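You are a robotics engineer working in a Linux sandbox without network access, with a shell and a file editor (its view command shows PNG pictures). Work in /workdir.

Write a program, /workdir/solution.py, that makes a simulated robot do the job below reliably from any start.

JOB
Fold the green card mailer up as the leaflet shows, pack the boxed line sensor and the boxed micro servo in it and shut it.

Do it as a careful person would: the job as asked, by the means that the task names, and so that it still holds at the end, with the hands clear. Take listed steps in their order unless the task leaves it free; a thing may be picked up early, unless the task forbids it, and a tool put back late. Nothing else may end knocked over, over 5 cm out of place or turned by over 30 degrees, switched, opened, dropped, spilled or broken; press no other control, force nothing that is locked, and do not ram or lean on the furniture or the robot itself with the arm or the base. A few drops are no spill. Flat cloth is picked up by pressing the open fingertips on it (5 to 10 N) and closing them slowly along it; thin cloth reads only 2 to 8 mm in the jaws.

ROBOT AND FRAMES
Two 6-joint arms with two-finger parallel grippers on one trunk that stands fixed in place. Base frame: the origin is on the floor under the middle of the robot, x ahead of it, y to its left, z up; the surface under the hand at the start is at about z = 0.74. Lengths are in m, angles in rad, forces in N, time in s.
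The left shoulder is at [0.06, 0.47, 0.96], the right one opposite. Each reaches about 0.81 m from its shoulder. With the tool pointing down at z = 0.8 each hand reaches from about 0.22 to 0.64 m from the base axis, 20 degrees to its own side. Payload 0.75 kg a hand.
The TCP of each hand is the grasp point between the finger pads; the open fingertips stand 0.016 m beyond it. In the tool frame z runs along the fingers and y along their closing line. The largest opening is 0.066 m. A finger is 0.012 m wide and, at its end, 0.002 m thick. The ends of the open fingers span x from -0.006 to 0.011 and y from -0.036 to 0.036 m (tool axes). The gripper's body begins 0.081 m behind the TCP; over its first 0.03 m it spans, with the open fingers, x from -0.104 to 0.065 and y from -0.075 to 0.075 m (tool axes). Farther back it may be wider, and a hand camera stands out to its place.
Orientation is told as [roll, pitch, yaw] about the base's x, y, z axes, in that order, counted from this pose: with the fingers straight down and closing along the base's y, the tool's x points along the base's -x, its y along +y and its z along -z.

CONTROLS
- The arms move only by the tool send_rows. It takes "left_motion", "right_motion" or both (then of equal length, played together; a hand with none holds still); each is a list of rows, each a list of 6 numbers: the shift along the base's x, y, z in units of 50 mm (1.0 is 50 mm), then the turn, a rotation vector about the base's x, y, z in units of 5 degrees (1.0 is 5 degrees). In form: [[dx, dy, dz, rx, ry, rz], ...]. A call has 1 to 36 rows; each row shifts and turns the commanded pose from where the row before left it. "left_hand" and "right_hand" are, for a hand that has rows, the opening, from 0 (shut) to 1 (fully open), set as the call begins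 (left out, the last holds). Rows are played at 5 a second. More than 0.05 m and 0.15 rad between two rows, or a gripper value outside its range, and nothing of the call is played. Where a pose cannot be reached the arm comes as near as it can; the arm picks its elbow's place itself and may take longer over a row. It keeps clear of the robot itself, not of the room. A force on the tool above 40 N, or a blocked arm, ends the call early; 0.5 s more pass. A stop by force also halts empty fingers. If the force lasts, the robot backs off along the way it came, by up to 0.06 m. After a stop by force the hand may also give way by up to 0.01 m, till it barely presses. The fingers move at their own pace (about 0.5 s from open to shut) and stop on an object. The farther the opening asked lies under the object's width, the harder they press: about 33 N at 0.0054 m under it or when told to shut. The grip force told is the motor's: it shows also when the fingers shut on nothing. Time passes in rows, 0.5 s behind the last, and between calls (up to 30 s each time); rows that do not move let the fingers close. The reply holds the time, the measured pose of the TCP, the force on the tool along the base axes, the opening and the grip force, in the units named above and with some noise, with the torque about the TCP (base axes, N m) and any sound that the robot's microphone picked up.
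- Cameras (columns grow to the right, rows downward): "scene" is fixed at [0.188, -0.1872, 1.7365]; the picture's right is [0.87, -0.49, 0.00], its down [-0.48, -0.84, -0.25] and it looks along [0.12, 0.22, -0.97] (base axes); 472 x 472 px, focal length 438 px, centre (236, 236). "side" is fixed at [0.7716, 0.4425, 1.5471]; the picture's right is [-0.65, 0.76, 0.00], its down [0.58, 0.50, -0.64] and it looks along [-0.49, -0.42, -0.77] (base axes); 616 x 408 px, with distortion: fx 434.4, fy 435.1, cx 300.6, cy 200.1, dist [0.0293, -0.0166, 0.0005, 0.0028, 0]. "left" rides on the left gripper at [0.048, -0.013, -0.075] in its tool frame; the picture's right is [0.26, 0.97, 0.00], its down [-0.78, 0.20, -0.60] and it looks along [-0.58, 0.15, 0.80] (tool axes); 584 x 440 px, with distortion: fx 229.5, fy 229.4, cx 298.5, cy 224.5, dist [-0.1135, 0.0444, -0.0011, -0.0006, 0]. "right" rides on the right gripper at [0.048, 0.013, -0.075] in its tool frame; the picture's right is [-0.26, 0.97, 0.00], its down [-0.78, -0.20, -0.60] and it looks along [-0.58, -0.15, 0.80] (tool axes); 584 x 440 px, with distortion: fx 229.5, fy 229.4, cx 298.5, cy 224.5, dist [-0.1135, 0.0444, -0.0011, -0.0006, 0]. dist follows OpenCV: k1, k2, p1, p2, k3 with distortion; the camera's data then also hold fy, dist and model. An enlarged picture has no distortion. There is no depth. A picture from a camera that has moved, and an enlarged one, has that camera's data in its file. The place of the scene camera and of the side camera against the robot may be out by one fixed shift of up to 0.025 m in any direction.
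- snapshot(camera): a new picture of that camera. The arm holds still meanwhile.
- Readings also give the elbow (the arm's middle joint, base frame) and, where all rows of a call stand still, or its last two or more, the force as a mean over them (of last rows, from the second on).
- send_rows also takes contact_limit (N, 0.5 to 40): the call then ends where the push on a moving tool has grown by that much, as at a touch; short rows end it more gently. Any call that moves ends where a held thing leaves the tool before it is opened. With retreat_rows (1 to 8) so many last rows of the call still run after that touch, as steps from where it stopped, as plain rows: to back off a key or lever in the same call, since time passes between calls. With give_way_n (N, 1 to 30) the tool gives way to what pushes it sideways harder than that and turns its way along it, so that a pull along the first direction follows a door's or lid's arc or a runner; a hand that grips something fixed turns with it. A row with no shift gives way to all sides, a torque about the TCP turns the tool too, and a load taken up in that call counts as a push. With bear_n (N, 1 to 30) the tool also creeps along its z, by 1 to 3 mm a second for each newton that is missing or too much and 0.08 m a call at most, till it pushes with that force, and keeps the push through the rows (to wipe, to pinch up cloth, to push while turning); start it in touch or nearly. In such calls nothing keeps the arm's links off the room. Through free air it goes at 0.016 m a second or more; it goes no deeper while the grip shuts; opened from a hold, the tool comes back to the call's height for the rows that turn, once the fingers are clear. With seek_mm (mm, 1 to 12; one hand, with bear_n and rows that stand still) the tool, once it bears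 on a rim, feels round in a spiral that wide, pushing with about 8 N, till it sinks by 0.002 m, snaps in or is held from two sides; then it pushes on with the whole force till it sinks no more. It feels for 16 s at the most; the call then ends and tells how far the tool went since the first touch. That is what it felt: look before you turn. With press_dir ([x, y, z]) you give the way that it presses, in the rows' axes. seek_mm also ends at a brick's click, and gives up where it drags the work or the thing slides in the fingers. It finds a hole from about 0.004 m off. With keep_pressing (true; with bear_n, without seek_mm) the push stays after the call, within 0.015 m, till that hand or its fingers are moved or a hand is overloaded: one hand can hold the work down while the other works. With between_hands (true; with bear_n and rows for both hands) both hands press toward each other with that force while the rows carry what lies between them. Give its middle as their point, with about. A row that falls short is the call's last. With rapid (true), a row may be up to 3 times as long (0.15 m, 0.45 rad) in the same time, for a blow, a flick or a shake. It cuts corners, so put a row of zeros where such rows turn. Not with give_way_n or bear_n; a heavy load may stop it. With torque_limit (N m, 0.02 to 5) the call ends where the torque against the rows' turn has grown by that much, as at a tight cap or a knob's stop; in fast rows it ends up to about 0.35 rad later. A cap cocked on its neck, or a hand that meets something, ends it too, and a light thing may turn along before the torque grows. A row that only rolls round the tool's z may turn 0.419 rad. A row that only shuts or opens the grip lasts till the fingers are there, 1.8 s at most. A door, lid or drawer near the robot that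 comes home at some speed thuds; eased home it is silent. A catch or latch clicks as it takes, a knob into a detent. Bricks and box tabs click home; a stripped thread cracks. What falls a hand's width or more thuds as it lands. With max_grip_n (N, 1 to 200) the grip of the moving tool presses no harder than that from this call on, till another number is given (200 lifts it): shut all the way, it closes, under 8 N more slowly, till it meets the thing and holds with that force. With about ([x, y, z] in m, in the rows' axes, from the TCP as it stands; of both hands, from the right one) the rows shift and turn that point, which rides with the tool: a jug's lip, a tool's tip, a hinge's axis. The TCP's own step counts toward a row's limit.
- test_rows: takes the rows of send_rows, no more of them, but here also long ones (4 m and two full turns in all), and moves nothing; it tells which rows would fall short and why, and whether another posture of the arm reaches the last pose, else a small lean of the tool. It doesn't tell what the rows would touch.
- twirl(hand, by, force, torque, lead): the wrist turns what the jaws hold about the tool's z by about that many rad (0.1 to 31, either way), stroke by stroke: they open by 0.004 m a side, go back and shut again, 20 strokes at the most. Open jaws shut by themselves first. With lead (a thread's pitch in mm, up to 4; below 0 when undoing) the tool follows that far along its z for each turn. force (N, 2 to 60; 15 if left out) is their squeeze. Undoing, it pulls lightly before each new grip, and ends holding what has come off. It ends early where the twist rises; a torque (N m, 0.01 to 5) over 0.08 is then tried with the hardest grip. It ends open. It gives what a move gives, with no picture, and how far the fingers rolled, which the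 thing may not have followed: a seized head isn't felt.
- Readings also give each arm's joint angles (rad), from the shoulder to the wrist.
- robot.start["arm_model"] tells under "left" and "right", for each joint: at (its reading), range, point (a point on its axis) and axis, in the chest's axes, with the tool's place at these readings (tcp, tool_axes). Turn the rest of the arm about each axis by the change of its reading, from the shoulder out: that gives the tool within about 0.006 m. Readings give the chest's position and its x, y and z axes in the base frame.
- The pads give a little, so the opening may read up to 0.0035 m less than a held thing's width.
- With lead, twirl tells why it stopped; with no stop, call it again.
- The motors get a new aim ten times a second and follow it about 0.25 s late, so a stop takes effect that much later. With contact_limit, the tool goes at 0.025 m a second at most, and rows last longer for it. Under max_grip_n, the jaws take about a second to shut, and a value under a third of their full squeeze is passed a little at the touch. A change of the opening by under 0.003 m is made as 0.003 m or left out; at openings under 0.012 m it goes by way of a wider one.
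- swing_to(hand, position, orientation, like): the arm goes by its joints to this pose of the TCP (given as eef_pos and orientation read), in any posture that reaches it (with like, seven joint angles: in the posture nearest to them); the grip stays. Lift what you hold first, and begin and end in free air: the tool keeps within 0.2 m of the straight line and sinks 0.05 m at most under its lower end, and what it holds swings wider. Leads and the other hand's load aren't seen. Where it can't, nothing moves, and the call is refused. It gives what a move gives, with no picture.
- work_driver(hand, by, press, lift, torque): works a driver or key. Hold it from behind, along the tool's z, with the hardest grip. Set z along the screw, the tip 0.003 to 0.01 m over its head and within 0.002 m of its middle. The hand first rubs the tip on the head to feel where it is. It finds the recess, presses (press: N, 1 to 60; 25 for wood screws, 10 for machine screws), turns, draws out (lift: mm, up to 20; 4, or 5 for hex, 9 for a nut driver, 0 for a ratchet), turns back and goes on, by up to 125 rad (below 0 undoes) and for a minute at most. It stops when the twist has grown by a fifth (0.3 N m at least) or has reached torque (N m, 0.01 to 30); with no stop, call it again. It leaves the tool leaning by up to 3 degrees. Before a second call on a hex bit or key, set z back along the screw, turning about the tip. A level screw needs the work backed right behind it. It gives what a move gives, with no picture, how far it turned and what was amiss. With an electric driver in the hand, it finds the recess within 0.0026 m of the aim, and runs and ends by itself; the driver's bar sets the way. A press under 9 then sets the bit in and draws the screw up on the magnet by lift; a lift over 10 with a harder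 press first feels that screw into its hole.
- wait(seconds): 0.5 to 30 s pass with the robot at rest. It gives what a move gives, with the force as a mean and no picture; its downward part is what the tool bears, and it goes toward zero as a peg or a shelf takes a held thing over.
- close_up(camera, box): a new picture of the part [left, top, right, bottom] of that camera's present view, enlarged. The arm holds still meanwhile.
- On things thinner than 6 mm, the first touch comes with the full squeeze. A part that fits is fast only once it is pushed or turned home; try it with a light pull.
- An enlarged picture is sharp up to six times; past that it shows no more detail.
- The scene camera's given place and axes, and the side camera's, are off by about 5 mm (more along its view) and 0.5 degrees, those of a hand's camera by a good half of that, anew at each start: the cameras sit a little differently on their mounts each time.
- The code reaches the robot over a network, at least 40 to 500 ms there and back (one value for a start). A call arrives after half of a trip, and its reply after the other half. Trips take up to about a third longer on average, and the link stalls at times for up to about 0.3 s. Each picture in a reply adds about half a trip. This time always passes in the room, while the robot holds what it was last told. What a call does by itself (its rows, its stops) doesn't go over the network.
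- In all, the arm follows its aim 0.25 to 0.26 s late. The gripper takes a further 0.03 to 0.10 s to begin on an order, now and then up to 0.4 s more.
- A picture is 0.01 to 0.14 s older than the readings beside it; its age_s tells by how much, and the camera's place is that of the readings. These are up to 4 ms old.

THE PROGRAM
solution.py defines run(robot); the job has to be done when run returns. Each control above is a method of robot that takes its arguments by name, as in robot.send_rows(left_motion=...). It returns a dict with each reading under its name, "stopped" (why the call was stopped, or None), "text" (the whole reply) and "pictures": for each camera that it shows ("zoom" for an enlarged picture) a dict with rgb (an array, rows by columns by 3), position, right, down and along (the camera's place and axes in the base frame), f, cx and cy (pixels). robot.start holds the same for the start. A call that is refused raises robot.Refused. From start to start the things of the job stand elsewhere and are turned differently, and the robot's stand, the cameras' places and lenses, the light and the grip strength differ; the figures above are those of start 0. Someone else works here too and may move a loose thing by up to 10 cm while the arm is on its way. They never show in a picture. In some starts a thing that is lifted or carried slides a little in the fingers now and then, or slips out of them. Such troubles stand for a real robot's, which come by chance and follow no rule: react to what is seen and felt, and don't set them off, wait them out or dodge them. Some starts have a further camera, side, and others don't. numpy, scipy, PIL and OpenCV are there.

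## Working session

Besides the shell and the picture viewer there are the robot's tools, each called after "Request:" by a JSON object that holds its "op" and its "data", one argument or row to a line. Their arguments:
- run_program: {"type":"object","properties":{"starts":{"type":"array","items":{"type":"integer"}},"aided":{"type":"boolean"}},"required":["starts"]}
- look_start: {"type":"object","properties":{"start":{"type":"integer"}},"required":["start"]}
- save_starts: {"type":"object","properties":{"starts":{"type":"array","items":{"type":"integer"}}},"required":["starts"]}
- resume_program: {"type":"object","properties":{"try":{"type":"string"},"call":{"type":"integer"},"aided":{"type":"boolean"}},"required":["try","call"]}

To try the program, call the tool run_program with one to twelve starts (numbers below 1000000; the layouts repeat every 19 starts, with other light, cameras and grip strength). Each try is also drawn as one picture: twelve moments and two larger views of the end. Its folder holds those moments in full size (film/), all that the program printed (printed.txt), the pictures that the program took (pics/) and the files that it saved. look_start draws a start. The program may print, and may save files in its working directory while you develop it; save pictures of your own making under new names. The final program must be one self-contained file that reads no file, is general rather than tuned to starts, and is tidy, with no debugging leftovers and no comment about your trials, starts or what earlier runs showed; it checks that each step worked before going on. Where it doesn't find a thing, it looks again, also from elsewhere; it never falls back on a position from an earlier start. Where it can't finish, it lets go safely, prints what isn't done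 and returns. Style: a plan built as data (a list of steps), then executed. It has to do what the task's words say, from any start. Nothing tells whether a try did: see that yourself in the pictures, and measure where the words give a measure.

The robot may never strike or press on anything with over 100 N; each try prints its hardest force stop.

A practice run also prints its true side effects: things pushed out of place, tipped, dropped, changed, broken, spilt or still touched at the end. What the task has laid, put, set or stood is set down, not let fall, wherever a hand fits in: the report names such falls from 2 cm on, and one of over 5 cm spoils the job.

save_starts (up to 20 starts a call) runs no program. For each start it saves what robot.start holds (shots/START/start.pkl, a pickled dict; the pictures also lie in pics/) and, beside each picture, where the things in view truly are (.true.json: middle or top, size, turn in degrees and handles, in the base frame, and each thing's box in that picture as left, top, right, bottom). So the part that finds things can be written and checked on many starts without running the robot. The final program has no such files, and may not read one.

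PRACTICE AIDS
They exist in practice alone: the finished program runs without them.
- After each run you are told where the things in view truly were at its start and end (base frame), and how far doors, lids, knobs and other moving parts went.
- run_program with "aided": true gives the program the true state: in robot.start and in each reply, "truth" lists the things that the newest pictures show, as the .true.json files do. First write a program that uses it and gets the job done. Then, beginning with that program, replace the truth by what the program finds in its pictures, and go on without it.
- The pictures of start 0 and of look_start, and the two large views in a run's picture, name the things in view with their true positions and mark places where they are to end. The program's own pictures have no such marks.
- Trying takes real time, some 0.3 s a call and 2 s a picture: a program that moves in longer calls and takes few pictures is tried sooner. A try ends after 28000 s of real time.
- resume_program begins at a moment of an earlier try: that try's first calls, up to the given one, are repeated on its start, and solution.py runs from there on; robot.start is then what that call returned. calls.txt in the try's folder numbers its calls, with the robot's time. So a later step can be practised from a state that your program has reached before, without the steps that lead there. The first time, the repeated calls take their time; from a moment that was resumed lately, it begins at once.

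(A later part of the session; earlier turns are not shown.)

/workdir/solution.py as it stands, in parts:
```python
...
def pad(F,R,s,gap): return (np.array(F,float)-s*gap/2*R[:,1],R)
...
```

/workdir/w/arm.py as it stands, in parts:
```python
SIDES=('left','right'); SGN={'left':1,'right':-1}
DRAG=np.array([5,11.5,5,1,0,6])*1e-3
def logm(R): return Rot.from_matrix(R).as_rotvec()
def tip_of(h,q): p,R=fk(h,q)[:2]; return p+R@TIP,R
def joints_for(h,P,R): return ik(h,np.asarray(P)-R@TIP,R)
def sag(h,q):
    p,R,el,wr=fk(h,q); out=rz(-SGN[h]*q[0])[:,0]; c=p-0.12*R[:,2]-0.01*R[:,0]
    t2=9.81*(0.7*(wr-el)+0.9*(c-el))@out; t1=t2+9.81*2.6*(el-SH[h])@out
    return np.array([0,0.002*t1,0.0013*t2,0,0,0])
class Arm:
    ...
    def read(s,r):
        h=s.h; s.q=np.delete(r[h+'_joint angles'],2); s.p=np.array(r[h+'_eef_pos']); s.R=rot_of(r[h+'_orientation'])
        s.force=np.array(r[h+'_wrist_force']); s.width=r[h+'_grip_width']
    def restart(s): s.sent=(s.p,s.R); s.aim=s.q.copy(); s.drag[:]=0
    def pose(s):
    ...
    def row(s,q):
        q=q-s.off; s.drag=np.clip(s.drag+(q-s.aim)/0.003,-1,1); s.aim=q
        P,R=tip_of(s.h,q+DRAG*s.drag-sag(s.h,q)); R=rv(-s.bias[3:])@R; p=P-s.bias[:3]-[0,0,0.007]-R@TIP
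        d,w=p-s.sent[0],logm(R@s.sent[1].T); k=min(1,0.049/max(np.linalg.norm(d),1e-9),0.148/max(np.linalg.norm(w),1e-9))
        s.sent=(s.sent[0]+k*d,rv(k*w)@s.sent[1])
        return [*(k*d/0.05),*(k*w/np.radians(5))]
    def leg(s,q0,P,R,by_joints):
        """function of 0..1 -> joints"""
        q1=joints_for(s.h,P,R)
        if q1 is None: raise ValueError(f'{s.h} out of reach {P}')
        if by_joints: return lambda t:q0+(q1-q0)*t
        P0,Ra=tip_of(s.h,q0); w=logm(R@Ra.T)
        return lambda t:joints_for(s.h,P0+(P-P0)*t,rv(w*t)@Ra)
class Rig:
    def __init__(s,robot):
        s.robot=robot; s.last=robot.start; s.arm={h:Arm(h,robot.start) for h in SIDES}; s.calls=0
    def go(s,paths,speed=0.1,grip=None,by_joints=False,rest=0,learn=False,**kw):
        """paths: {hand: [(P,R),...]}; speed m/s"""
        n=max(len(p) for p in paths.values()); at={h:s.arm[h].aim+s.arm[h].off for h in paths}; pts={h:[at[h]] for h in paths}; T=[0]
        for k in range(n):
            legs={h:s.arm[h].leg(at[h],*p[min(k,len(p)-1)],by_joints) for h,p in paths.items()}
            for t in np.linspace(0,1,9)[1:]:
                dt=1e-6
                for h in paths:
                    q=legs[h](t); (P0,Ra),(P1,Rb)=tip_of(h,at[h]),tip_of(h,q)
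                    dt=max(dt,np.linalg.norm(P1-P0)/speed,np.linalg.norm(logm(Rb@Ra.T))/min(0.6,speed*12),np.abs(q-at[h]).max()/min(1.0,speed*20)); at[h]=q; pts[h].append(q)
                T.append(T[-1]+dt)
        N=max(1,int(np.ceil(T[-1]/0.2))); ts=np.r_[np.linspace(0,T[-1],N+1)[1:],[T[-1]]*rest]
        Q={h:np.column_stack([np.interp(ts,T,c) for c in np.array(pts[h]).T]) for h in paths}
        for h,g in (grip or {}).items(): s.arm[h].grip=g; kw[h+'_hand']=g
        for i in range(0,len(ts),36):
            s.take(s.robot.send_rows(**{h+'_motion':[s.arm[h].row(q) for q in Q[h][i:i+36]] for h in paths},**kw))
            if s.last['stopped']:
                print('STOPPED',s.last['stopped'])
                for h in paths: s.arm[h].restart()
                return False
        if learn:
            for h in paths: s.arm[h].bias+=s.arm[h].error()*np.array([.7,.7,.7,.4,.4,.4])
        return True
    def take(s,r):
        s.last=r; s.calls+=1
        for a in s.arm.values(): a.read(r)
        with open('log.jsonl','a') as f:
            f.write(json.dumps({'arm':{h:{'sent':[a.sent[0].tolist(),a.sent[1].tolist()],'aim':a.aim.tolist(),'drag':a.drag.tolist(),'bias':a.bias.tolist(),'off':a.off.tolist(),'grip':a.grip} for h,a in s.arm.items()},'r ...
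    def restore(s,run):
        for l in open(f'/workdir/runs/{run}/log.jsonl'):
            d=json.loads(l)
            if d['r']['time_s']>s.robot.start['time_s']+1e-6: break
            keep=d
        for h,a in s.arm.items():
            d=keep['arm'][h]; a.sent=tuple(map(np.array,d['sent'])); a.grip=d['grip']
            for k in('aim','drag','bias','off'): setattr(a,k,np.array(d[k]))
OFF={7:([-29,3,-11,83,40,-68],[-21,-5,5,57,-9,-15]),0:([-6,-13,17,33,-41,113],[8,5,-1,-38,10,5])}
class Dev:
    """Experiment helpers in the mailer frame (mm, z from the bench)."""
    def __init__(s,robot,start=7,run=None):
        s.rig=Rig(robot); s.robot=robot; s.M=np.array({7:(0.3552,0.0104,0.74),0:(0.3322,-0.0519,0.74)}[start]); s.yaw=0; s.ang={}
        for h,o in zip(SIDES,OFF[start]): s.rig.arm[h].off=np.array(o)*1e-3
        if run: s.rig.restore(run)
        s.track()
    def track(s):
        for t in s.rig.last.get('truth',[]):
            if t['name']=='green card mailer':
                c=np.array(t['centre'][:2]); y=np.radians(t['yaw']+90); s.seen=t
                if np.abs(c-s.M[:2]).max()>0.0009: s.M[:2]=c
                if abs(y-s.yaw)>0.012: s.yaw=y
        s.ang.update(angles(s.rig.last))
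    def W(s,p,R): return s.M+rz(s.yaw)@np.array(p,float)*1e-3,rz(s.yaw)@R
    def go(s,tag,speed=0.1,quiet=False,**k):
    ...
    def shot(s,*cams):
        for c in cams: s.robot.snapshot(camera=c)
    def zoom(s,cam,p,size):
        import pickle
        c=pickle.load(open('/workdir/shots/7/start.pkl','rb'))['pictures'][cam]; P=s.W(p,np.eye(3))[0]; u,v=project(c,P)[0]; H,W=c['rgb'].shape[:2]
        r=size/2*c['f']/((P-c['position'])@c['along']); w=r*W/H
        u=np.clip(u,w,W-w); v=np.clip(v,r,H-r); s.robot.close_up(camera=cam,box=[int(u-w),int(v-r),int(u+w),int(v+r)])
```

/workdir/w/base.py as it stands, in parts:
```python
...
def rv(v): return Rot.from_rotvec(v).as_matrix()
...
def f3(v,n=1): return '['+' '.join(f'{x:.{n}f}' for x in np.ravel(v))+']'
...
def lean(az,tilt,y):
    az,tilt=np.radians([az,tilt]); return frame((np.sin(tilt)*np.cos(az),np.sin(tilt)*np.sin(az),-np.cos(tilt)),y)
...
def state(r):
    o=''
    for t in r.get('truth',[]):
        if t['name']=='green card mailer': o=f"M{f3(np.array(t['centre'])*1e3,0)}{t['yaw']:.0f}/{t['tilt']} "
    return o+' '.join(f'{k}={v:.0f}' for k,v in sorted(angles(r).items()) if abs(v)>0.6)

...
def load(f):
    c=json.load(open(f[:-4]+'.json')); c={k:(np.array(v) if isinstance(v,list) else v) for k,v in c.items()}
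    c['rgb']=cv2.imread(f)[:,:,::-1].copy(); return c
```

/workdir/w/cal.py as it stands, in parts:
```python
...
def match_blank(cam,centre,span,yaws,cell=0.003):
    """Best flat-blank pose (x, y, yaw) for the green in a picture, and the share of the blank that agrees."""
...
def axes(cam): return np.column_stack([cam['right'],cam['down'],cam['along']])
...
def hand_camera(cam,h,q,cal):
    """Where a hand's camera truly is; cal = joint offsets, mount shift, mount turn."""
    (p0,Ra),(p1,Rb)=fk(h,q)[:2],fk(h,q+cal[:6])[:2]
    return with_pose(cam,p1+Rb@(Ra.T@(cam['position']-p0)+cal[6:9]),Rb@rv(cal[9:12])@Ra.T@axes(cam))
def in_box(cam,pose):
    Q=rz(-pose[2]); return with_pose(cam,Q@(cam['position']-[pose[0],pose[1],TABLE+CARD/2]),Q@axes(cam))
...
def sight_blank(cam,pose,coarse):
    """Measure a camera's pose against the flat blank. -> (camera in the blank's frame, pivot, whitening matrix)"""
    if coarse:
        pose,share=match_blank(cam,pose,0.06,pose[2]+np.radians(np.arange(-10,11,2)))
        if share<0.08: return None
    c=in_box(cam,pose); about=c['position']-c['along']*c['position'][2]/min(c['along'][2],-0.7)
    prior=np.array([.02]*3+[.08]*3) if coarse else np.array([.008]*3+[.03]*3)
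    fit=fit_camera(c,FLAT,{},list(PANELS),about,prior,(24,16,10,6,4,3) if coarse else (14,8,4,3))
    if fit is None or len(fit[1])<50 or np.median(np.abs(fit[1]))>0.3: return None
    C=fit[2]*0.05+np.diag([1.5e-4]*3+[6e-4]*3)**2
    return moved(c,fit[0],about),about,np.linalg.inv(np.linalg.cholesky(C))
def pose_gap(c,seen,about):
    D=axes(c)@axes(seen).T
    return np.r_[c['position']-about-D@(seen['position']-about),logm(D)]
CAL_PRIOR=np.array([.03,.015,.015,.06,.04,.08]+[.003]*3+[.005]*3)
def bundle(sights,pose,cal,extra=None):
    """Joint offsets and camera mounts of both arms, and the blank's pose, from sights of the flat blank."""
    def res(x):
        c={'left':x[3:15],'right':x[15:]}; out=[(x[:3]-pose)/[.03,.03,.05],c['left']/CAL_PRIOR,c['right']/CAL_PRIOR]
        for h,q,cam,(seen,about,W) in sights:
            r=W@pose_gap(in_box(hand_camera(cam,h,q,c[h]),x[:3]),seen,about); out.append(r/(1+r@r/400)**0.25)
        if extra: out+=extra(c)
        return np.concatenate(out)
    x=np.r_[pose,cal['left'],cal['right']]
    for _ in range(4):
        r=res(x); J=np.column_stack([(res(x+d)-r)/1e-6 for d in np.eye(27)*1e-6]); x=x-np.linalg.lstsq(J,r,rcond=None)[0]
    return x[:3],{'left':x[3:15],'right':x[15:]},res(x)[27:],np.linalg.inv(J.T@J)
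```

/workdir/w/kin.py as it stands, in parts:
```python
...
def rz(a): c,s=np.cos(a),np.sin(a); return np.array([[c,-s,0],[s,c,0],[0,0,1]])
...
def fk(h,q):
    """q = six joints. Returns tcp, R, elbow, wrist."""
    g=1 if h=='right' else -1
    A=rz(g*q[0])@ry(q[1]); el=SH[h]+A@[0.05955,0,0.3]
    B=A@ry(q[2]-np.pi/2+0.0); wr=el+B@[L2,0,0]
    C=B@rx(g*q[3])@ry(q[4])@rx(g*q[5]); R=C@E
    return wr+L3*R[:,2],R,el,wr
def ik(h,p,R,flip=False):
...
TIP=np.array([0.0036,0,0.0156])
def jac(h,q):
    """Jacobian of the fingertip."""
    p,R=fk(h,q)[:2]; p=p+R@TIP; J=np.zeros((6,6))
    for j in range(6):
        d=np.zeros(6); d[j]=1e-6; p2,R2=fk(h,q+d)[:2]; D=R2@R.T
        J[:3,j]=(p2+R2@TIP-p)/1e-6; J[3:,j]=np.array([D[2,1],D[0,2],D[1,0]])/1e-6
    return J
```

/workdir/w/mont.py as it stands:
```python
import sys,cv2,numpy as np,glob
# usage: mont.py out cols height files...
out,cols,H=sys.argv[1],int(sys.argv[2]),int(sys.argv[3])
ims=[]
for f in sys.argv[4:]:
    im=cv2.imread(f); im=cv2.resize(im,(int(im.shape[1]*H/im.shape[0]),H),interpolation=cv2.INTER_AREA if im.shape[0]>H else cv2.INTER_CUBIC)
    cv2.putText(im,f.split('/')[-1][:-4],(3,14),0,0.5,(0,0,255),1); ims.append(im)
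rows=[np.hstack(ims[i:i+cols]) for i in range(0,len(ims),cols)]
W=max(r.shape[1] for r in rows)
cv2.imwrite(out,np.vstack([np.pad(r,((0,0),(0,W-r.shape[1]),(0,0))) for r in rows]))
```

```bash
cd /workdir; python3 - <<'E'
import re
s=open('w/cal.py').read()
a=s.index('def bundle')
s=s[:a]+'''def bundle(sights,pose,cal,sigma=(.03,.03,.05)):
    """Joint offsets and camera mounts of both arms, and the blank's pose, from sights of the flat blank."""
    def res(x):
        c={'left':x[3:15],'right':x[15:]}
        return np.concatenate([(x[:3]-pose)/sigma,c['left']/CAL_PRIOR,c['right']/CAL_PRIOR]+
            [W@pose_gap(in_box(hand_camera(cam,h,q,c[h]),x[:3]),seen,about) for h,q,cam,(seen,about,W) in sights])
    x=np.r_[pose,cal['left'],cal['right']]
    for k in range(5):
        r=res(x); J=np.column_stack([(res(x+d)-r)/1e-6 for d in np.eye(27)*1e-6]); w=np.ones(len(r))
        if k>1: w[27:]=np.repeat((1+(r[27:].reshape(-1,6)**2).sum(1)/25)**-0.5,6)
        x=x-np.linalg.lstsq(J*w[:,None],r*w,rcond=None)[0]
    return x[:3],{'left':x[3:15],'right':x[15:]},res(x)[27:],np.linalg.inv(J.T@J)
'''
s=s.replace("np.diag([1.5e-4]*3+[6e-4]*3)","np.diag([2.5e-4]*3+[1.5e-3]*3)")
open('w/cal.py','w').write(s)
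E
cat > w/t3.py <<'E'
for f in('base','kin','arm','model','vis','cal'): exec(open(f'w/{f}.py').read())
import sys,glob,pickle
for st,true in ((7,(0.3552,0.0104,0)),(0,(0.3322,-0.0519,0.003))):
    L=[json.loads(l) for l in open(f'runs/010_start{st}/log.jsonl')]
    sc=load(f'runs/010_start{st}/pics/000_scene.png'); t0=time.time()
    pose,share=match_blank(sc,(0.35,0),0.25,np.radians(np.arange(-180,180,4)))
    cal={h:np.zeros(12) for h in SIDES}; S=[]
    for i in range(26):
        for h in SIDES:
            cam=load(sorted(glob.glob(f'runs/010_start{st}/pics/*{h}.png'))[1+i]); q=np.delete(L[i+1]['r'][h+'_joint angles'],2)
            s=sight_blank(hand_camera(cam,h,q,cal[h]),pose,sum(x[0]==h for x in S)<3)
            if s: S.append((h,q,cam,s))
        if i<5 or i in(7,25):
            pose,cal,r,C=bundle(S,pose,cal)
            if i in(2,4,7,25): print(i,len(S),f3(pose*1e3),f3(cal['left']*1e3,0),f3(cal['right']*1e3,0),r.std().round(2),round(time.time()-t0,1))
    G=np.array([pose_gap(in_box(hand_camera(cam,h,q,cal[h]),pose),s[0],s[1]) for h,q,cam,s in S]); print(f3(G.std(0)*1e3,2),f3(np.median(np.abs(G),0)*1.48e3,2))
    pose,cal,r,C=bundle(S,np.array(true),cal,(3e-4,3e-4,2e-3));print(f3(pose*1e3),f3(cal['left']*1e3,0),f3(cal['right']*1e3,0),r.std().round(2))
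    G=np.array([pose_gap(in_box(hand_camera(cam,h,q,cal[h]),pose),s[0],s[1]) for h,q,cam,s in S]); print(f3(G.std(0)*1e3,2),f3(np.median(np.abs(G),0)*1.48e3,2))
    pickle.dump((pose,cal),open(f'w/cal{st}.pkl','wb'))
pose,cal=pickle.load(open('w/cal7.pkl','rb'))
L=[json.loads(l) for l in open('runs/011_start7/log.jsonl')]
for name,k in(('014',9),('023',16),('027',19),('032',22)):
    r=L[k]['r']; cam=load(f'runs/011_start7/pics/{name}_left.png'); q=np.delete(r['left_joint angles'],2); c=hand_camera(cam,'left',q,cal['left']); s=sight_blank(c,pose,False)
    P,R=tip_of('left',q+cal['left'][:6]); Pc=s[0]['position']+axes(s[0])@axes(c).T@(P+R[:,1]*0.0333-c['position'])
    print(r['time_s'],f3(pose_gap(in_box(c,pose),s[0],s[1])*1e3),state(r),'pad in box',f3(Pc*1e3+[0,0,1.5]))
E
python3 w/t3.py; grep -n "" runs/011_start7/calls.txt | sed -n '9,28p' | tr '\n' ';'
```

```text
2 6 [352.3 8.6 20.5] [-28 -6 3 86 36 -58 -2 -0 4 -1 -1 0] [-19 -2 8 56 -9 -34 3 -3 -7 -5 -2 0] 0.44 0.9
4 10 [352.4 10.7 12.3] [-32 -5 3 81 38 -67 -2 -1 4 3 2 0] [-18 -6 9 58 -9 -27 5 -1 -5 -1 -2 0] 0.72 1.3
7 15 [352.3 10.1 8.7] [-31 -3 -2 79 41 -67 -2 -1 4 4 2 0] [-19 -9 11 58 -9 -25 6 -1 -4 0 -3 0] 0.83 1.7
25 49 [352.7 11.7 8.4] [-32 -4 0 77 40 -67 -2 0 4 5 2 1] [-16 -5 6 57 -8 -21 6 -1 -4 3 -3 0] 1.18 3.5
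[0.34 0.36 0.43 2.45 2.71 1.47] [0.28 0.42 0.38 2.02 2.96 1.28]
[354.2 10.8 6.4] [-32 -0 -7 77 41 -68 -3 0 4 5 4 1] [-19 -4 5 57 -7 -22 5 -1 -4 2 -3 0] 1.22
[0.34 0.39 0.43 2.71 2.58 1.51] [0.27 0.35 0.42 2.31 2.93 1.47]
2 6 [331.8 -57.8 -9.0] [6 -5 7 37 -43 116 -2 -0 -3 -1 2 -0] [-3 -4 7 -38 11 6 -2 -2 -1 4 -1 0] 0.39 0.9
4 10 [332.9 -56.4 -8.6] [1 -4 6 34 -42 114 -1 -0 -3 2 3 -0] [-1 1 3 -38 11 7 -3 -2 -2 5 -2 0] 0.53 1.4
7 16 [332.8 -56.5 -9.7] [1 -4 5 34 -41 113 -1 0 -3 2 3 -1] [-2 -0 5 -37 10 7 -4 -2 -2 5 -2 0] 0.53 1.8
25 49 [332.4 -56.8 -10.0] [2 -4 5 34 -40 114 -1 0 -2 3 2 -1] [-2 -2 7 -37 10 7 -3 -2 -1 5 -4 0] 0.67 3.6
[0.18 0.20 0.30 1.41 1.57 1.31] [0.19 0.21 0.36 1.67 1.26 1.25]
[332.2 -53.8 -6.7] [-2 -8 12 34 -41 113 -0 1 -3 4 0 -0] [3 2 1 -37 10 9 -4 -1 -1 7 -3 0] 0.87
[0.24 0.29 0.34 1.52 1.84 1.69] [0.21 0.31 0.35 1.55 1.76 1.71]
16.9 [1.7 2.5 -0.6 1.8 -2.7 0.3] M[356 14 741]-90/0  pad in box [-74.3 144.8 1.1]
25.6 [1.4 2.8 -0.7 1.3 -1.6 -0.1] M[357 14 741]-90/0  pad in box [-74.1 132.2 24.0]
29.4 [1.7 3.0 -0.6 0.3 -1.2 -1.5] M[357 14 741]-90/0  pad in box [-73.3 105.2 42.7]
38.1 [1.7 3.2 -1.0 0.4 -3.1 0.5] M[357 15 741]-90/0  pad in box [-72.7 98.1 72.6]
9:9 14.2 s send_rows;10:10 15.6 s send_rows;11:11 16.9 s send_rows;12:12 17.2 s snapshot;13:13 18.6 s send_rows;14:14 20.1 s send_rows;15:15 21.4 s send_rows;16:16 22.4 s send_rows;17:17 23.3 s send_rows;18:18 24.2 s send_rows;19:19 24.5 s snapshot;20:20 25.6 s send_rows;21:21 26.7 s send_rows;22:22 27.9 s send_rows;23:23 28.1 s snapshot;24:24 29.4 s send_rows;25:25 30.6 s send_rows;26:26 31.9 s send_rows;27:27 32.2 s snapshot;28:28 38.1 s wait;
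```

```bash
cd /workdir; cat > w/t2.py <<'E'
import glob
for f in('base','kin','arm'): exec(open(f'w/{f}.py').read())
np.set_printoptions(precision=2,suppress=True,linewidth=150)
def jtcp(h,q):
    J=jac(h,q); R=fk(h,q)[1]; r=R@TIP
    J[:3]-=np.cross(J[3:].T,r).T; return J
L=[json.loads(l) for l in open('runs/011_start7/log.jsonl')]
h='right'
for d in L[1:8]+L[-2:]:
    r=d['r']; a=d['arm'][h]; q=np.delete(r[h+'_joint angles'],2); qc=ik(h,np.array(a['sent'][0]),np.array(a['sent'][1]))
    print(r['time_s'],'q-qc',f3((q-qc)*1e3,0),'q-aim',f3((q-a['aim'])*1e3,0),'F',r[h+'_wrist_force'],r[h+'_wrist_torque'],'tau',f3(jtcp(h,q).T@np.r_[r[h+'_wrist_force'],r[h+'_wrist_torque']],2))
print(q)
K=np.array([43,265,227,78,37,10.4]); J=jac(h,q)[:3]; print(J@np.diag(1/K)@J.T*1e3)
E
python3 w/t2.py
```

```text
5.9 q-qc [-1 -6 5 -38 29 19] q-aim [1 -0 -5 -23 13 14] F [-2.8, -4.1, 0.4] [-0.09, 0.01, 0.05] tau [0.18 0.81 1.72 -0.05 1.06 -0.05]
7.0 q-qc [1 -10 6 -41 15 32] q-aim [3 -3 -5 -17 -5 17] F [0.8, -0.2, 0.2] [-0.07, -0.01, 0.04] tau [-0.39 -0.11 -0.09 -0.18 -0.01 -0.04]
8.8 q-qc [4 -12 8 -41 14 39] q-aim [5 -4 2 -9 -8 14] F [-0.3, -2.3, 2.0] [0.03, -0.02, -0.01] tau [-0.52 -0.70 0.16 -0.14 0.32 0.01]
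10.2 q-qc [4 -17 8 -42 19 42] q-aim [5 -9 2 -10 -3 15] F [-2.6, -5.3, 8.5] [-0.03, 0.03, -0.02] tau [-0.30 -3.39 -0.24 -0.04 0.96 0.02]
11.5 q-qc [2 -23 3 -41 28 38] q-aim [3 -15 -3 -9 7 7] F [-2.8, -7.1, 11.9] [-0.02, 0.05, -0.01] tau [-0.71 -4.93 -0.63 -0.12 1.18 0.02]
12.9 q-qc [2 -28 -3 -39 33 39] q-aim [3 -20 -9 -7 12 8] F [-3.6, -7.6, 16.2] [-0.15, 0.18, -0.02] tau [-0.49 -6.96 -1.40 0.01 1.38 0.04]
14.2 q-qc [2 -28 -3 -39 33 38] q-aim [3 -20 -9 -7 12 7] F [-3.1, -7.0, 15.8] [-0.14, 0.15, 0.02] tau [-0.51 -6.93 -1.58 -0.04 1.22 -0.00]
31.9 q-qc [2 -26 -6 -37 32 38] q-aim [3 -18 -12 -5 11 7] F [-2.7, -6.0, 15.3] [-0.1, 0.13, 0.02] tau [-0.41 -6.92 -1.88 -0.00 0.98 -0.00]
38.1 q-qc [2 -24 -8 -37 32 36] q-aim [3 -16 -14 -5 11 5] F [-1.3, -6.8, 14.8] [-0.1, 0.2, -0.02] tau [-1.34 -6.63 -1.72 -0.18 1.00 0.05]
[1.01 0.85 1.28 0.07 0.86 2.5 ]
[[ 6.12 -2.38  0.59]
 [-2.38  3.37  0.97]
 [ 0.59  0.97  1.56]]
```

```bash
cd /workdir; python3 - <<'E'
s=open('w/arm.py').read()
s=s.replace("DRAG=np.array([5,11.5,5,1,0,6])*1e-3","DRAG=np.array([5,11.5,5,1,0,6])*1e-3\nSTIFF=np.array([43,265,227,78,37,10.4])")
s=s.replace("s.aim=s.q.copy(); s.drag[:]=0","s.aim=s.q.copy(); s.drag[:]=0; s.push=np.zeros(3)")
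s=s.replace("""        q=q-s.off; s.drag""","""        s.push=q[6:]; q=q[:6]-s.off; s.drag""")
s=s.replace("tip_of(s.h,q+DRAG*s.drag-sag(s.h,q))","tip_of(s.h,q+DRAG*s.drag-sag(s.h,q)+jac(s.h,q+s.off)[:3].T@s.push/STIFF)")
a=s.index("    def leg("); b=s.index("class Rig")
s=s[:a]+'''    def leg(s,x0,by_joints,P,R,F=(0,0,0)):
        """function of 0..1 -> joints and push"""
        q1=joints_for(s.h,P,R)
        if q1 is None: raise ValueError(f'{s.h} out of reach {P}')
        x1=np.r_[q1,F]
        if by_joints: return lambda t:x0+(x1-x0)*t
        P0,Ra=tip_of(s.h,x0); w=logm(R@Ra.T)
        return lambda t:np.r_[joints_for(s.h,P0+(P-P0)*t,rv(w*t)@Ra),(x0+(x1-x0)*t)[6:]]
'''+s[b:]
s=s.replace("at={h:s.arm[h].aim+s.arm[h].off for h in paths}","at={h:np.r_[s.arm[h].aim+s.arm[h].off,s.arm[h].push] for h in paths}")
s=s.replace("leg(at[h],*p[min(k,len(p)-1)],by_joints)","leg(at[h],by_joints,*p[min(k,len(p)-1)])")
s=s.replace("np.abs(q-at[h]).max()/min(1.0,speed*20))","np.abs(q-at[h])[:6].max()/min(1.0,speed*20),np.abs(q-at[h])[6:].max()/15)")
s=s.replace("'off':a.off.tolist(),","'off':a.off.tolist(),'push':a.push.tolist(),").replace("for k in('aim','drag','bias','off')","for k in('aim','drag','bias','off','push')")
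s=s.replace("OFF={7:([-29,3,-11,83,40,-68],[-21,-5,5,57,-9,-15]),0:([-6,-13,17,33,-41,113],[8,5,-1,-38,10,5])}\n","import pickle\n")
s=s.replace("""s.M=np.array({7:(0.3552,0.0104,0.74),0:(0.3322,-0.0519,0.74)}[start]); s.yaw=0; s.ang={}
        for h,o in zip(SIDES,OFF[start]): s.rig.arm[h].off=np.array(o)*1e-3
""","""pose,s.cal=pickle.load(open(f'/workdir/w/cal{start}.pkl','rb')); s.M=np.r_[pose[:2],0.74]; s.yaw=pose[2]; s.ang={}
        s.shift=pose-{7:(0.3552,0.0104,0),0:(0.3322,-0.0519,0.003)}[start]
        for h in SIDES: s.rig.arm[h].off=s.cal[h][:6]
""")
s=s.replace("c=np.array(t['centre'][:2]); y=np.radians(t['yaw']+90)","c=np.array(t['centre'][:2])+s.shift[:2]; y=np.radians(t['yaw']+90)+s.shift[2]")
s=s.replace("def W(s,p,R): return s.M+rz(s.yaw)@np.array(p,float)*1e-3,rz(s.yaw)@R","def W(s,p,R,F=(0,0,0)): return s.M+rz(s.yaw)@np.array(p,float)*1e-3,rz(s.yaw)@R,rz(s.yaw)@F")
s+='''def pad(X,R,s,gap,F=(0,0,0)): return (np.array(X,float)-s*gap/2*R[:,1],R,F)
def cs(a): return np.cos(np.radians(a)),np.sin(np.radians(a))
'''
open('w/arm.py','w').write(s)
E
cat > w/e6.py <<'E'
def run(robot):
    d=Dev(robot); Rr=lean(90,10,(1,0,0)); Rl=lean(-90,8,(0,1,0))
    d.go('up',0.2,L=[((-60,170,120),Rl)],R=[((-10,-60,120),Rr)],by_joints=True,grip={'right':0.3},learn=True,quiet=True)
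    d.go('near',L=[pad((-78,143,12),Rl,1,66.6)],R=[((-10,-10,15),Rr)],learn=True,rest=1,quiet=True)
    d.go('near',L=[pad((-78,143,6),Rl,1,66.6)],R=[((-10,-10,8),Rr)],learn=True,rest=1)
    d.shot('scene')
    for f in (5,12,20): d.go(f'hold{f}',0.03,R=[((-10,-10,3),Rr,(0,0,-f))],rest=2)
    d.go(f'land',0.03,L=[pad((-78,143,0),Rl,1,66.6,(0,0,-4))],rest=2)
    for f in (2,4,6): d.go(f'in{f}',0.02,L=[pad((-78,140.3,0),Rl,1,66.6,(0,-f,-2))],rest=2)
    d.shot('left')
    for a in (5,10,20,30,45,60,75,90):
        c,s=cs(a)
        d.go(f'arc{a}',0.04,L=[pad((-78,89.9+50*c,0.3+50*s),Rl,1,66.6,(0,-6*c,-6*s))])
        if a in(20,60): d.shot('left')
    d.go('off',0.05,L=[pad((-78,95,70),Rl,1,66.6)]); d.shot('left')
    d.rig.take(robot.wait(seconds=5)); print(state(d.rig.last))
E
cat w/base.py w/kin.py w/arm.py w/e6.py > solution.py
```

```text
(no output)
```

Request:
{"op": "run_program", "data": {
  "starts": [7],
  "aided": true
}}

```text
start 7: the program ran to its end; ended at 36 s after 25 calls; force stops 0; side effects: post box is still touched; picture: runs/012_start7/film.png
truly, at the start (base frame, m): green card mailer middle [0.355, 0.01, 0.741], turned -90.0 degrees; boxed line sensor middle [0.456, -0.285, 0.748], turned -122.0 degrees; green card mailer inside top [0.359, 0.01, 0.743], turned -90.0 degrees; boxed micro servo middle [0.414, 0.328, 0.748], turned -103.0 degrees; green card mailer left outer wall middle [0.355, 0.133, 0.741], turned to -0.0 degrees (shut 90.0, open 0.0); green card mailer left wall top middle [0.355, 0.166, 0.741], turned to 0.0 degrees (shut 90.0, open 0.0); green card mailer left front ear middle [0.273, 0.124, 0.741], turned to -0.0 degrees (shut 90.0, open 0.0); green card mailer left inner wall middle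 [0.355, 0.199, 0.741], turned to 0.0 degrees (shut 90.0, open 0.0); green card mailer left back ear middle [0.437, 0.124, 0.741], turned to 0.0 degrees (shut 90.0, open 0.0); green card mailer right wall top middle [0.355, -0.145, 0.741], turned to 0.0 degrees (shut 90.0, open 0.0); green card mailer right outer wall middle [0.355, -0.113, 0.741], turned to -0.0 degrees (shut 90.0, open 0.0); green card mailer right inner wall middle [0.355, -0.178, 0.741], turned to 0.0 degrees (shut 90.0, open 0.0); green card mailer right front ear middle [0.273, -0.103, 0.741], turned to -0.0 degrees (shut 90.0, open 0.0); green card mailer front wall middle [0.272, 0.01, 0.741], turned to 0.0 degrees (shut 90.0, open 0.0); green card mailer right back ear middle [0.438, -0.103, 0.741], turned to 0.0 degrees (shut 90.0, open 0.0); green card mailer back wall middle [0.439, 0.01, 0.741], turned to -0.0 degrees (shut 90.0, open 0.0)
truly, at the end (base frame, m): green card mailer middle [0.356, 0.011, 0.741], turned -90.0 degrees; boxed line sensor middle [0.456, -0.285, 0.748], turned -122.0 degrees; green card mailer inside top [0.36, 0.011, 0.743], turned -90.0 degrees; boxed micro servo middle [0.414, 0.328, 0.748], turned -103.0 degrees; green card mailer front wall middle [0.272, 0.011, 0.741], turned to 0.0 degrees (shut 90.0, open 0.0); green card mailer left front ear middle [0.273, 0.118, 0.757], turned to 42.3 degrees (shut 90.0, open 0.0); green card mailer back wall middle [0.439, 0.011, 0.741], turned to 0.0 degrees (shut 90.0, open 0.0); green card mailer right outer wall middle [0.356, -0.112, 0.741], turned to 0.0 degrees (shut 90.0, open 0.0); green card mailer right front ear middle [0.274, -0.103, 0.742], turned to 0.0 degrees (shut 90.0, open 0.0); green card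 mailer left outer wall middle [0.355, 0.134, 0.742], turned to 0.0 degrees (shut 90.0, open 0.0); green card mailer right back ear middle [0.438, -0.103, 0.741], turned to 0.0 degrees (shut 90.0, open 0.0); green card mailer right wall top middle [0.356, -0.145, 0.742], turned to -0.0 degrees (shut 90.0, open 0.0); green card mailer left wall top middle [0.355, 0.167, 0.742], turned to -0.0 degrees (shut 90.0, open 0.0); green card mailer left back ear middle [0.438, 0.124, 0.742], turned to 0.0 degrees (shut 90.0, open 0.0); green card mailer left inner wall middle [0.355, 0.199, 0.742], turned to -0.0 degrees (shut 90.0, open 0.0); green card mailer right inner wall middle [0.356, -0.177, 0.742], turned to -0.0 degrees (shut 90.0, open 0.0)
truly, parts that move: green card mailer left outer wall turns from 90 (shut) to 0 (open) degrees: -0 at the start, -0 to -0 on the way, 0 at the end; green card mailer left wall top turns from 90 (shut) to 0 (open) degrees: 0 at the start, 0 to 0 on the way, -0 at the end; green card mailer left front ear turns from 90 (shut) to 0 (open) degrees: -0 at the start, -0 to 87.1 on the way, 42.3 at the end; green card mailer left inner wall turns from 90 (shut) to 0 (open) degrees: 0 at the start, 0 to 0 on the way, -0 at the end; green card mailer left back ear turns from 90 (shut) to 0 (open) degrees: 0 at the start, 0 to 0 on the way, 0 at the end; green card mailer right wall top turns from 90 (shut) to 0 (open) degrees: 0 at the start, 0 to 0 on the way, -0 at the end; green card mailer right outer wall turns from 90 (shut) to 0 (open) degrees: -0 at the start, -0 to -0 on the way, 0 at the end; green card mailer right inner wall turns from 90 (shut) to 0 (open) degrees: 0 at the start, 0 to 0 on the way, -0 at the end
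near l[-80.0 109.7 9.0]e[-2 -0 -2]F[-3 2 2] r[-9.7 -10.4 8.7]e[0 -0 1]F[-1 -3 0] M[355 10 741]-90/0 
hold5 r[-10.9 -10.3 3.8]e[-1 -0 1]F[-3 -5 10] M[355 11 741]-90/0 
hold12 r[-10.8 -10.3 3.7]e[-1 -0 1]F[-1 -4 16] M[355 11 741]-90/0 
hold20 r[-10.7 -10.3 3.7]e[-1 -0 1]F[0 -2 25] M[355 11 741]-90/0 
land l[-79.7 108.4 4.7]e[-2 -2 0]F[-3 2 9] M[355 11 741]-90/0 
in2 l[-79.2 108.0 4.7]e[-1 1 0]F[-4 11 10] M[355 11 741]-90/0 
in4 l[-78.6 106.1 4.5]e[-1 -1 -0]F[-2 8 5] M[355 11 741]-90/0 
in6 l[-78.4 105.9 4.5]e[-0 -1 -0]F[-3 14 8] M[355 11 741]-90/0 
arc5 l[-78.6 105.9 6.5]e[-1 -1 -3]F[0 9 -3] M[355 11 741]-90/0 Lfrontear=2
arc10 l[-78.2 105.5 9.5]e[-0 -1 -4]F[-1 9 -3] M[356 11 741]-90/0 Lfrontear=6
arc20 l[-78.8 104.2 18.7]e[-1 0 -3]F[-0 9 -2] M[356 11 741]-90/0 Lfrontear=17
arc30 l[-78.6 101.7 25.3]e[-1 1 -5]F[-2 10 -1] M[356 11 741]-90/0 Lfrontear=25
arc45 l[-78.8 94.0 37.1]e[-1 2 -3]F[-2 8 2] M[356 11 741]-90/0 Lfrontear=41
arc60 l[-78.8 83.7 46.8]e[-1 2 -1]F[-3 8 5] M[356 11 741]-90/0 Lfrontear=57
arc75 l[-78.6 71.7 52.0]e[-1 2 -1]F[-4 6 9] M[356 11 741]-90/0 Lfrontear=72
arc90 l[-78.9 59.2 54.6]e[-1 2 -0]F[-3 4 9] M[356 11 741]-90/0 Lfrontear=87
off l[-76.5 61.5 74.1]e[2 -1 -1]F[2 -3 -1] M[356 11 741]-90/0 Lfrontear=42
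M[356 11 741]-90/0 Lfrontear=42
```

```bash
cd /workdir
cat > w/e6.py <<'E'
def run(robot):
    d=Dev(robot,run='012_start7'); R=lean(-90,30,(0,1,0))
    d.go('up',0.15,L=[((-78,80,90),lean(-90,8,(0,1,0))),((-78,150,70),R)],grip={'left':1},quiet=True)
    d.go('shut',0.15,L=[((-78,145,28),R)],grip={'left':0},learn=True,rest=1)
    def at(a,r=33,off=3): c,s=cs(a); return ((-78,89.9+r*c+off*s,1.5+r*s-off*c),R)
    prev=50
    for a,hold in ((75,0),(90,0),(90,10),(110,0),(135,0),(135,0),(135,10),(155,0),(175,0),(175,10)):
        d.go(f'to{a}',0.06,L=[at(x) for x in np.linspace(max(prev,60),a,5)],rest=1)
        if hold: d.rig.take(robot.wait(seconds=hold))
        prev=a-75 if a<150 else 70
        d.go(f'  back',0.08,L=[at(x) for x in np.linspace(a,max(prev,60),4)]+([((-78,135,28),R)] if prev<60 else []),rest=1)
    d.rig.take(robot.wait(seconds=20)); print(state(d.rig.last))
E
cat w/base.py w/kin.py w/arm.py w/e6.py > solution.py
```

```text
(no output)
```

Request:
{"op": "resume_program", "data": {
  "try": "012_start7",
  "call": 29,
  "aided": true
}}

```text
refused: call: 1 to 25 in that try
```

Request:
{"op": "resume_program", "data": {
  "try": "012_start7",
  "call": 25,
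  "aided": true
}}

```text
start 7: the program ran to its end; ended at 128 s after 26 calls; force stops 0; side effects: post box is still touched; picture: runs/013_start7/film.png
truly, at the start (base frame, m): green card mailer middle [0.355, 0.01, 0.741], turned -90.0 degrees; boxed line sensor middle [0.456, -0.285, 0.748], turned -122.0 degrees; green card mailer inside top [0.359, 0.01, 0.743], turned -90.0 degrees; boxed micro servo middle [0.414, 0.328, 0.748], turned -103.0 degrees; green card mailer left outer wall middle [0.355, 0.133, 0.741], turned to -0.0 degrees (shut 90.0, open 0.0); green card mailer left wall top middle [0.355, 0.166, 0.741], turned to 0.0 degrees (shut 90.0, open 0.0); green card mailer left front ear middle [0.273, 0.124, 0.741], turned to -0.0 degrees (shut 90.0, open 0.0); green card mailer left inner wall middle [0.355, 0.199, 0.741], turned to 0.0 degrees (shut 90.0, open 0.0); green card mailer left back ear middle [0.437, 0.124, 0.741], turned to 0.0 degrees (shut 90.0, open 0.0); green card mailer right wall top middle [0.355, -0.145, 0.741], turned to 0.0 degrees (shut 90.0, open 0.0); green card mailer right outer wall middle [0.355, -0.113, 0.741], turned to -0.0 degrees (shut 90.0, open 0.0); green card mailer right inner wall middle [0.355, -0.178, 0.741], turned to 0.0 degrees (shut 90.0, open 0.0); green card mailer right front ear middle [0.273, -0.103, 0.741], turned to -0.0 degrees (shut 90.0, open 0.0); green card mailer front wall middle [0.272, 0.01, 0.741], turned to 0.0 degrees (shut 90.0, open 0.0); green card mailer right back ear middle [0.438, -0.103, 0.741], turned to 0.0 degrees (shut 90.0, open 0.0); green card mailer back wall middle [0.439, 0.01, 0.741], turned to -0.0 degrees (shut 90.0, open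 0.0)
truly, at the end (base frame, m): green card mailer middle [0.356, 0.011, 0.741], turned -90.0 degrees; boxed line sensor middle [0.456, -0.285, 0.748], turned -122.0 degrees; green card mailer inside top [0.36, 0.011, 0.743], turned -90.0 degrees; boxed micro servo middle [0.414, 0.328, 0.748], turned -103.0 degrees; green card mailer left front ear middle [0.273, 0.096, 0.765], turned to 101.4 degrees (shut 90.0, open 0.0); green card mailer front wall middle [0.272, 0.011, 0.741], turned to 0.0 degrees (shut 90.0, open 0.0); green card mailer left outer wall middle [0.356, 0.134, 0.742], turned to 0.0 degrees (shut 90.0, open 0.0); green card mailer left wall top middle [0.356, 0.167, 0.742], turned to -0.0 degrees (shut 90.0, open 0.0); green card mailer back wall middle [0.439, 0.011, 0.741], turned to 0.0 degrees (shut 90.0, open 0.0); green card mailer right outer wall middle [0.356, -0.112, 0.742], turned to 0.0 degrees (shut 90.0, open 0.0); green card mailer left inner wall middle [0.355, 0.199, 0.742], turned to -0.0 degrees (shut 90.0, open 0.0); green card mailer right front ear middle [0.274, -0.103, 0.742], turned to 0.0 degrees (shut 90.0, open 0.0); green card mailer right back ear middle [0.438, -0.103, 0.742], turned to 0.0 degrees (shut 90.0, open 0.0); green card mailer right wall top middle [0.356, -0.145, 0.742], turned to -0.0 degrees (shut 90.0, open 0.0); green card mailer left back ear middle [0.438, 0.125, 0.742], turned to 0.0 degrees (shut 90.0, open 0.0); green card mailer right inner wall middle [0.356, -0.177, 0.742], turned to -0.0 degrees (shut 90.0, open 0.0)
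truly, parts that move: green card mailer left outer wall turns from 90 (shut) to 0 (open) degrees: -0 at the start, -0 to -0 on the way, 0 at the end; green card mailer left wall top turns from 90 (shut) to 0 (open) degrees: 0 at the start, 0 to 0 on the way, -0 at the end; green card mailer left front ear turns from 90 (shut) to 0 (open) degrees: -0 at the start, -0 to 172 on the way, 101.4 at the end; green card mailer left inner wall turns from 90 (shut) to 0 (open) degrees: 0 at the start, 0 to 0 on the way, -0 at the end; green card mailer left back ear turns from 90 (shut) to 0 (open) degrees: 0 at the start, 0 to 0 on the way, 0 at the end; green card mailer right wall top turns from 90 (shut) to 0 (open) degrees: 0 at the start, 0 to 0 on the way, -0 at the end; green card mailer right outer wall turns from 90 (shut) to 0 (open) degrees: -0 at the start, -0 to -0 on the way, 0 at the end; green card mailer right inner wall turns from 90 (shut) to 0 (open) degrees: 0 at the start, 0 to 0 on the way, -0 at the end
shut l[-75.8 148.7 29.1]e[2 4 1]F[-2 3 2] M[356 11 741]-90/0 Lfrontear=42
to75 l[-77.6 100.4 31.4]e[0 -1 -1]F[-2 4 1] M[356 11 741]-90/0 Lfrontear=77
  back l[-75.9 131.4 29.8]e[2 -4 2]F[1 -4 -2] M[356 11 741]-90/0 Lfrontear=42
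to90 l[-76.3 91.6 31.8]e[2 -1 -3]F[-3 4 1] M[356 11 741]-90/0 Lfrontear=90
  back l[-74.1 131.4 27.6]e[4 -4 -0]F[3 -2 -2] M[356 11 741]-90/0 Lfrontear=46
to90 l[-77.3 93.0 32.1]e[1 0 -2]F[-2 4 2] M[356 11 741]-90/0 Lfrontear=87
  back l[-75.9 130.6 27.6]e[2 -4 -0]F[1 -2 -2] M[356 11 741]-90/0 Lfrontear=52
to110 l[-75.6 82.0 32.3]e[2 1 -1]F[-1 4 2] M[356 11 741]-90/0 Lfrontear=107
  back l[-75.7 131.5 29.9]e[2 -3 2]F[2 -3 -2] M[356 11 741]-90/0 Lfrontear=56
to135 l[-77.6 68.9 24.5]e[0 0 -2]F[-2 4 3] M[356 11 741]-90/0 Lfrontear=133
  back l[-77.0 104.9 28.3]e[1 -4 -0]F[2 -2 -3] M[356 11 741]-90/0 Lfrontear=71
to135 l[-78.0 67.4 25.8]e[-0 -1 -1]F[-2 4 1] M[356 11 741]-90/0 Lfrontear=133
  back l[-75.7 104.3 30.3]e[2 -5 2]F[2 -3 -2] M[356 11 741]-90/0 Lfrontear=72
to135 l[-78.6 67.7 26.0]e[-1 -1 -1]F[-2 3 3] M[356 11 741]-90/0 Lfrontear=132
  back l[-76.9 103.7 27.5]e[1 -5 -1]F[0 -2 -3] M[356 11 741]-90/0 Lfrontear=80
to155 l[-77.5 61.1 17.9]e[1 -0 -0]F[-2 4 2] M[356 11 741]-90/0 Lfrontear=150
  back l[-76.2 99.3 31.3]e[2 -5 -0]F[1 -3 -2] M[356 11 741]-90/0 Lfrontear=83
to175 l[-77.8 57.0 6.5]e[0 -0 -1]F[-1 4 4] M[356 11 741]-90/0 Lfrontear=172
  back l[-74.9 98.7 33.1]e[3 -5 2]F[2 -3 -1] M[356 11 741]-90/0 Lfrontear=91
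to175 l[-76.5 55.8 8.0]e[1 -2 1]F[-1 2 3] M[356 11 741]-90/0 Lfrontear=170
  back l[-76.9 99.6 32.9]e[1 -4 1]F[2 -2 -2] M[356 11 741]-90/0 Lfrontear=102
M[356 11 741]-90/0 Lfrontear=101
```

```bash
cd /workdir; tail -2 runs/013_start7/calls.txt; cat > w/e6.py <<'E'
def run(robot):
    d=Dev(robot,run='012_start7'); R=lean(-90,30,(0,1,0))
    d.go('up',0.15,L=[((-78,80,90),lean(-90,8,(0,1,0))),((-78,150,70),R)],grip={'left':1},quiet=True)
    d.go('shut',0.15,L=[((-78,145,28),R)],grip={'left':0},learn=True,rest=1)
    def at(a,r=33,off=3): c,s=cs(a); return ((-78,89.9+r*c+off*s,1.5+r*s-off*c),R)
    prev=50
    for a,hold in ((120,5),(120,15),(120,30),(120,30),(120,30),(120,30)):
        d.go(f'to{a}',0.06,L=[at(x) for x in np.linspace(max(prev,60),a,5)],rest=1)
        t0=time.time(); d.rig.take(robot.wait(seconds=hold)); print(hold,'real',round(time.time()-t0,1))
        d.go(f'  back',0.08,L=[at(x) for x in np.linspace(a,55,4)],rest=1)
E
cat w/base.py w/kin.py w/arm.py w/e6.py > solution.py
```

```text
50 107.4 s send_rows
51 128.2 s wait
```

Request:
{"op": "resume_program", "data": {
  "try": "012_start7",
  "call": 25,
  "aided": true
}}

```text
start 7: the program ran to its end; ended at 205 s after 20 calls; force stops 0; side effects: post box is still touched; picture: runs/014_start7/film.png
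truly, at the start (base frame, m): green card mailer middle [0.355, 0.01, 0.741], turned -90.0 degrees; boxed line sensor middle [0.456, -0.285, 0.748], turned -122.0 degrees; green card mailer inside top [0.359, 0.01, 0.743], turned -90.0 degrees; boxed micro servo middle [0.414, 0.328, 0.748], turned -103.0 degrees; green card mailer left outer wall middle [0.355, 0.133, 0.741], turned to -0.0 degrees (shut 90.0, open 0.0); green card mailer left wall top middle [0.355, 0.166, 0.741], turned to 0.0 degrees (shut 90.0, open 0.0); green card mailer left front ear middle [0.273, 0.124, 0.741], turned to -0.0 degrees (shut 90.0, open 0.0); green card mailer left inner wall middle [0.355, 0.199, 0.741], turned to 0.0 degrees (shut 90.0, open 0.0); green card mailer left back ear middle [0.437, 0.124, 0.741], turned to 0.0 degrees (shut 90.0, open 0.0); green card mailer right wall top middle [0.355, -0.145, 0.741], turned to 0.0 degrees (shut 90.0, open 0.0); green card mailer right outer wall middle [0.355, -0.113, 0.741], turned to -0.0 degrees (shut 90.0, open 0.0); green card mailer right inner wall middle [0.355, -0.178, 0.741], turned to 0.0 degrees (shut 90.0, open 0.0); green card mailer right front ear middle [0.273, -0.103, 0.741], turned to -0.0 degrees (shut 90.0, open 0.0); green card mailer front wall middle [0.272, 0.01, 0.741], turned to 0.0 degrees (shut 90.0, open 0.0); green card mailer right back ear middle [0.438, -0.103, 0.741], turned to 0.0 degrees (shut 90.0, open 0.0); green card mailer back wall middle [0.439, 0.01, 0.741], turned to -0.0 degrees (shut 90.0, open 0.0)
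truly, at the end (base frame, m): green card mailer middle [0.356, 0.011, 0.741], turned -90.0 degrees; boxed line sensor middle [0.456, -0.285, 0.748], turned -122.0 degrees; green card mailer inside top [0.36, 0.011, 0.743], turned -90.0 degrees; boxed micro servo middle [0.414, 0.328, 0.748], turned -103.0 degrees; green card mailer left front ear middle [0.273, 0.108, 0.764], turned to 72.5 degrees (shut 90.0, open 0.0); green card mailer front wall middle [0.272, 0.011, 0.741], turned to 0.0 degrees (shut 90.0, open 0.0); green card mailer left outer wall middle [0.355, 0.134, 0.742], turned to 0.0 degrees (shut 90.0, open 0.0); green card mailer left wall top middle [0.355, 0.167, 0.742], turned to -0.0 degrees (shut 90.0, open 0.0); green card mailer back wall middle [0.439, 0.011, 0.741], turned to 0.0 degrees (shut 90.0, open 0.0); green card mailer right outer wall middle [0.356, -0.112, 0.742], turned to 0.0 degrees (shut 90.0, open 0.0); green card mailer left inner wall middle [0.355, 0.199, 0.742], turned to -0.0 degrees (shut 90.0, open 0.0); green card mailer right front ear middle [0.274, -0.103, 0.742], turned to 0.0 degrees (shut 90.0, open 0.0); green card mailer right back ear middle [0.438, -0.103, 0.742], turned to 0.0 degrees (shut 90.0, open 0.0); green card mailer right wall top middle [0.356, -0.145, 0.742], turned to -0.0 degrees (shut 90.0, open 0.0); green card mailer left back ear middle [0.438, 0.125, 0.742], turned to 0.0 degrees (shut 90.0, open 0.0); green card mailer right inner wall middle [0.356, -0.177, 0.742], turned to -0.0 degrees (shut 90.0, open 0.0)
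truly, parts that move: green card mailer left outer wall turns from 90 (shut) to 0 (open) degrees: -0 at the start, -0 to -0 on the way, 0 at the end; green card mailer left wall top turns from 90 (shut) to 0 (open) degrees: 0 at the start, 0 to 0 on the way, -0 at the end; green card mailer left front ear turns from 90 (shut) to 0 (open) degrees: -0 at the start, -0 to 122.6 on the way, 72.5 at the end; green card mailer left inner wall turns from 90 (shut) to 0 (open) degrees: 0 at the start, 0 to 0 on the way, -0 at the end; green card mailer left back ear turns from 90 (shut) to 0 (open) degrees: 0 at the start, 0 to 0 on the way, 0 at the end; green card mailer right wall top turns from 90 (shut) to 0 (open) degrees: 0 at the start, 0 to 0 on the way, -0 at the end; green card mailer right outer wall turns from 90 (shut) to 0 (open) degrees: -0 at the start, -0 to -0 on the way, 0 at the end; green card mailer right inner wall turns from 90 (shut) to 0 (open) degrees: 0 at the start, 0 to 0 on the way, -0 at the end
shut l[-75.2 148.4 29.5]e[3 3 2]F[-1 3 2] M[356 11 741]-90/0 Lfrontear=42
to120 l[-79.3 76.2 29.6]e[-1 0 -2]F[-1 3 1] M[356 11 741]-90/0 Lfrontear=117
5 real 9.8
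  back l[-77.2 109.0 27.2]e[1 -2 0]F[0 -1 -2] M[356 11 741]-90/0 Lfrontear=68
to120 l[-77.3 74.8 29.4]e[1 -1 -2]F[-2 3 2] M[356 11 741]-90/0 Lfrontear=120
15 real 23.5
  back l[-75.0 108.9 25.1]e[3 -2 -2]F[1 -2 0] M[356 11 741]-90/0 Lfrontear=72
to120 l[-78.1 76.4 29.0]e[-0 0 -3]F[-2 4 1] M[356 11 741]-90/0 Lfrontear=118
30 real 42.2
  back l[-77.3 107.3 25.1]e[1 -4 -2]F[1 -1 -0] M[356 11 741]-90/0 Lfrontear=72
to120 l[-74.8 76.5 30.0]e[3 0 -2]F[-2 5 2] M[356 11 741]-90/0 Lfrontear=117
30 real 43.3
  back l[-77.5 107.8 26.5]e[0 -3 -0]F[0 -1 -0] M[356 11 741]-90/0 Lfrontear=72
to120 l[-79.5 76.1 29.5]e[-1 0 -2]F[-3 3 1] M[356 11 741]-90/0 Lfrontear=118
30 real 41.9
  back l[-76.8 108.5 26.2]e[1 -3 -1]F[1 -2 -1] M[356 11 741]-90/0 Lfrontear=72
to120 l[-78.2 75.4 29.5]e[-0 -1 -2]F[-1 4 1] M[356 11 741]-90/0 Lfrontear=119
30 real 40.5
  back l[-76.2 107.8 27.2]e[2 -4 0]F[1 -2 -1] M[356 11 741]-90/0 Lfrontear=72
```

```bash
cd /workdir
ls runs/012_start7/film | head -30; python3 w/mont.py w/m.png 2 600 $(ls runs/012_start7/film/* | sed -n '8p;9p')
```

```text
00_0s.png
01_6s.png
02_6s.png
03_7s.png
04_13s.png
05_18s.png
06_18s.png
07_23s.png
08_30s.png
09_36s.png
10_36s.png
11_36s.png
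```

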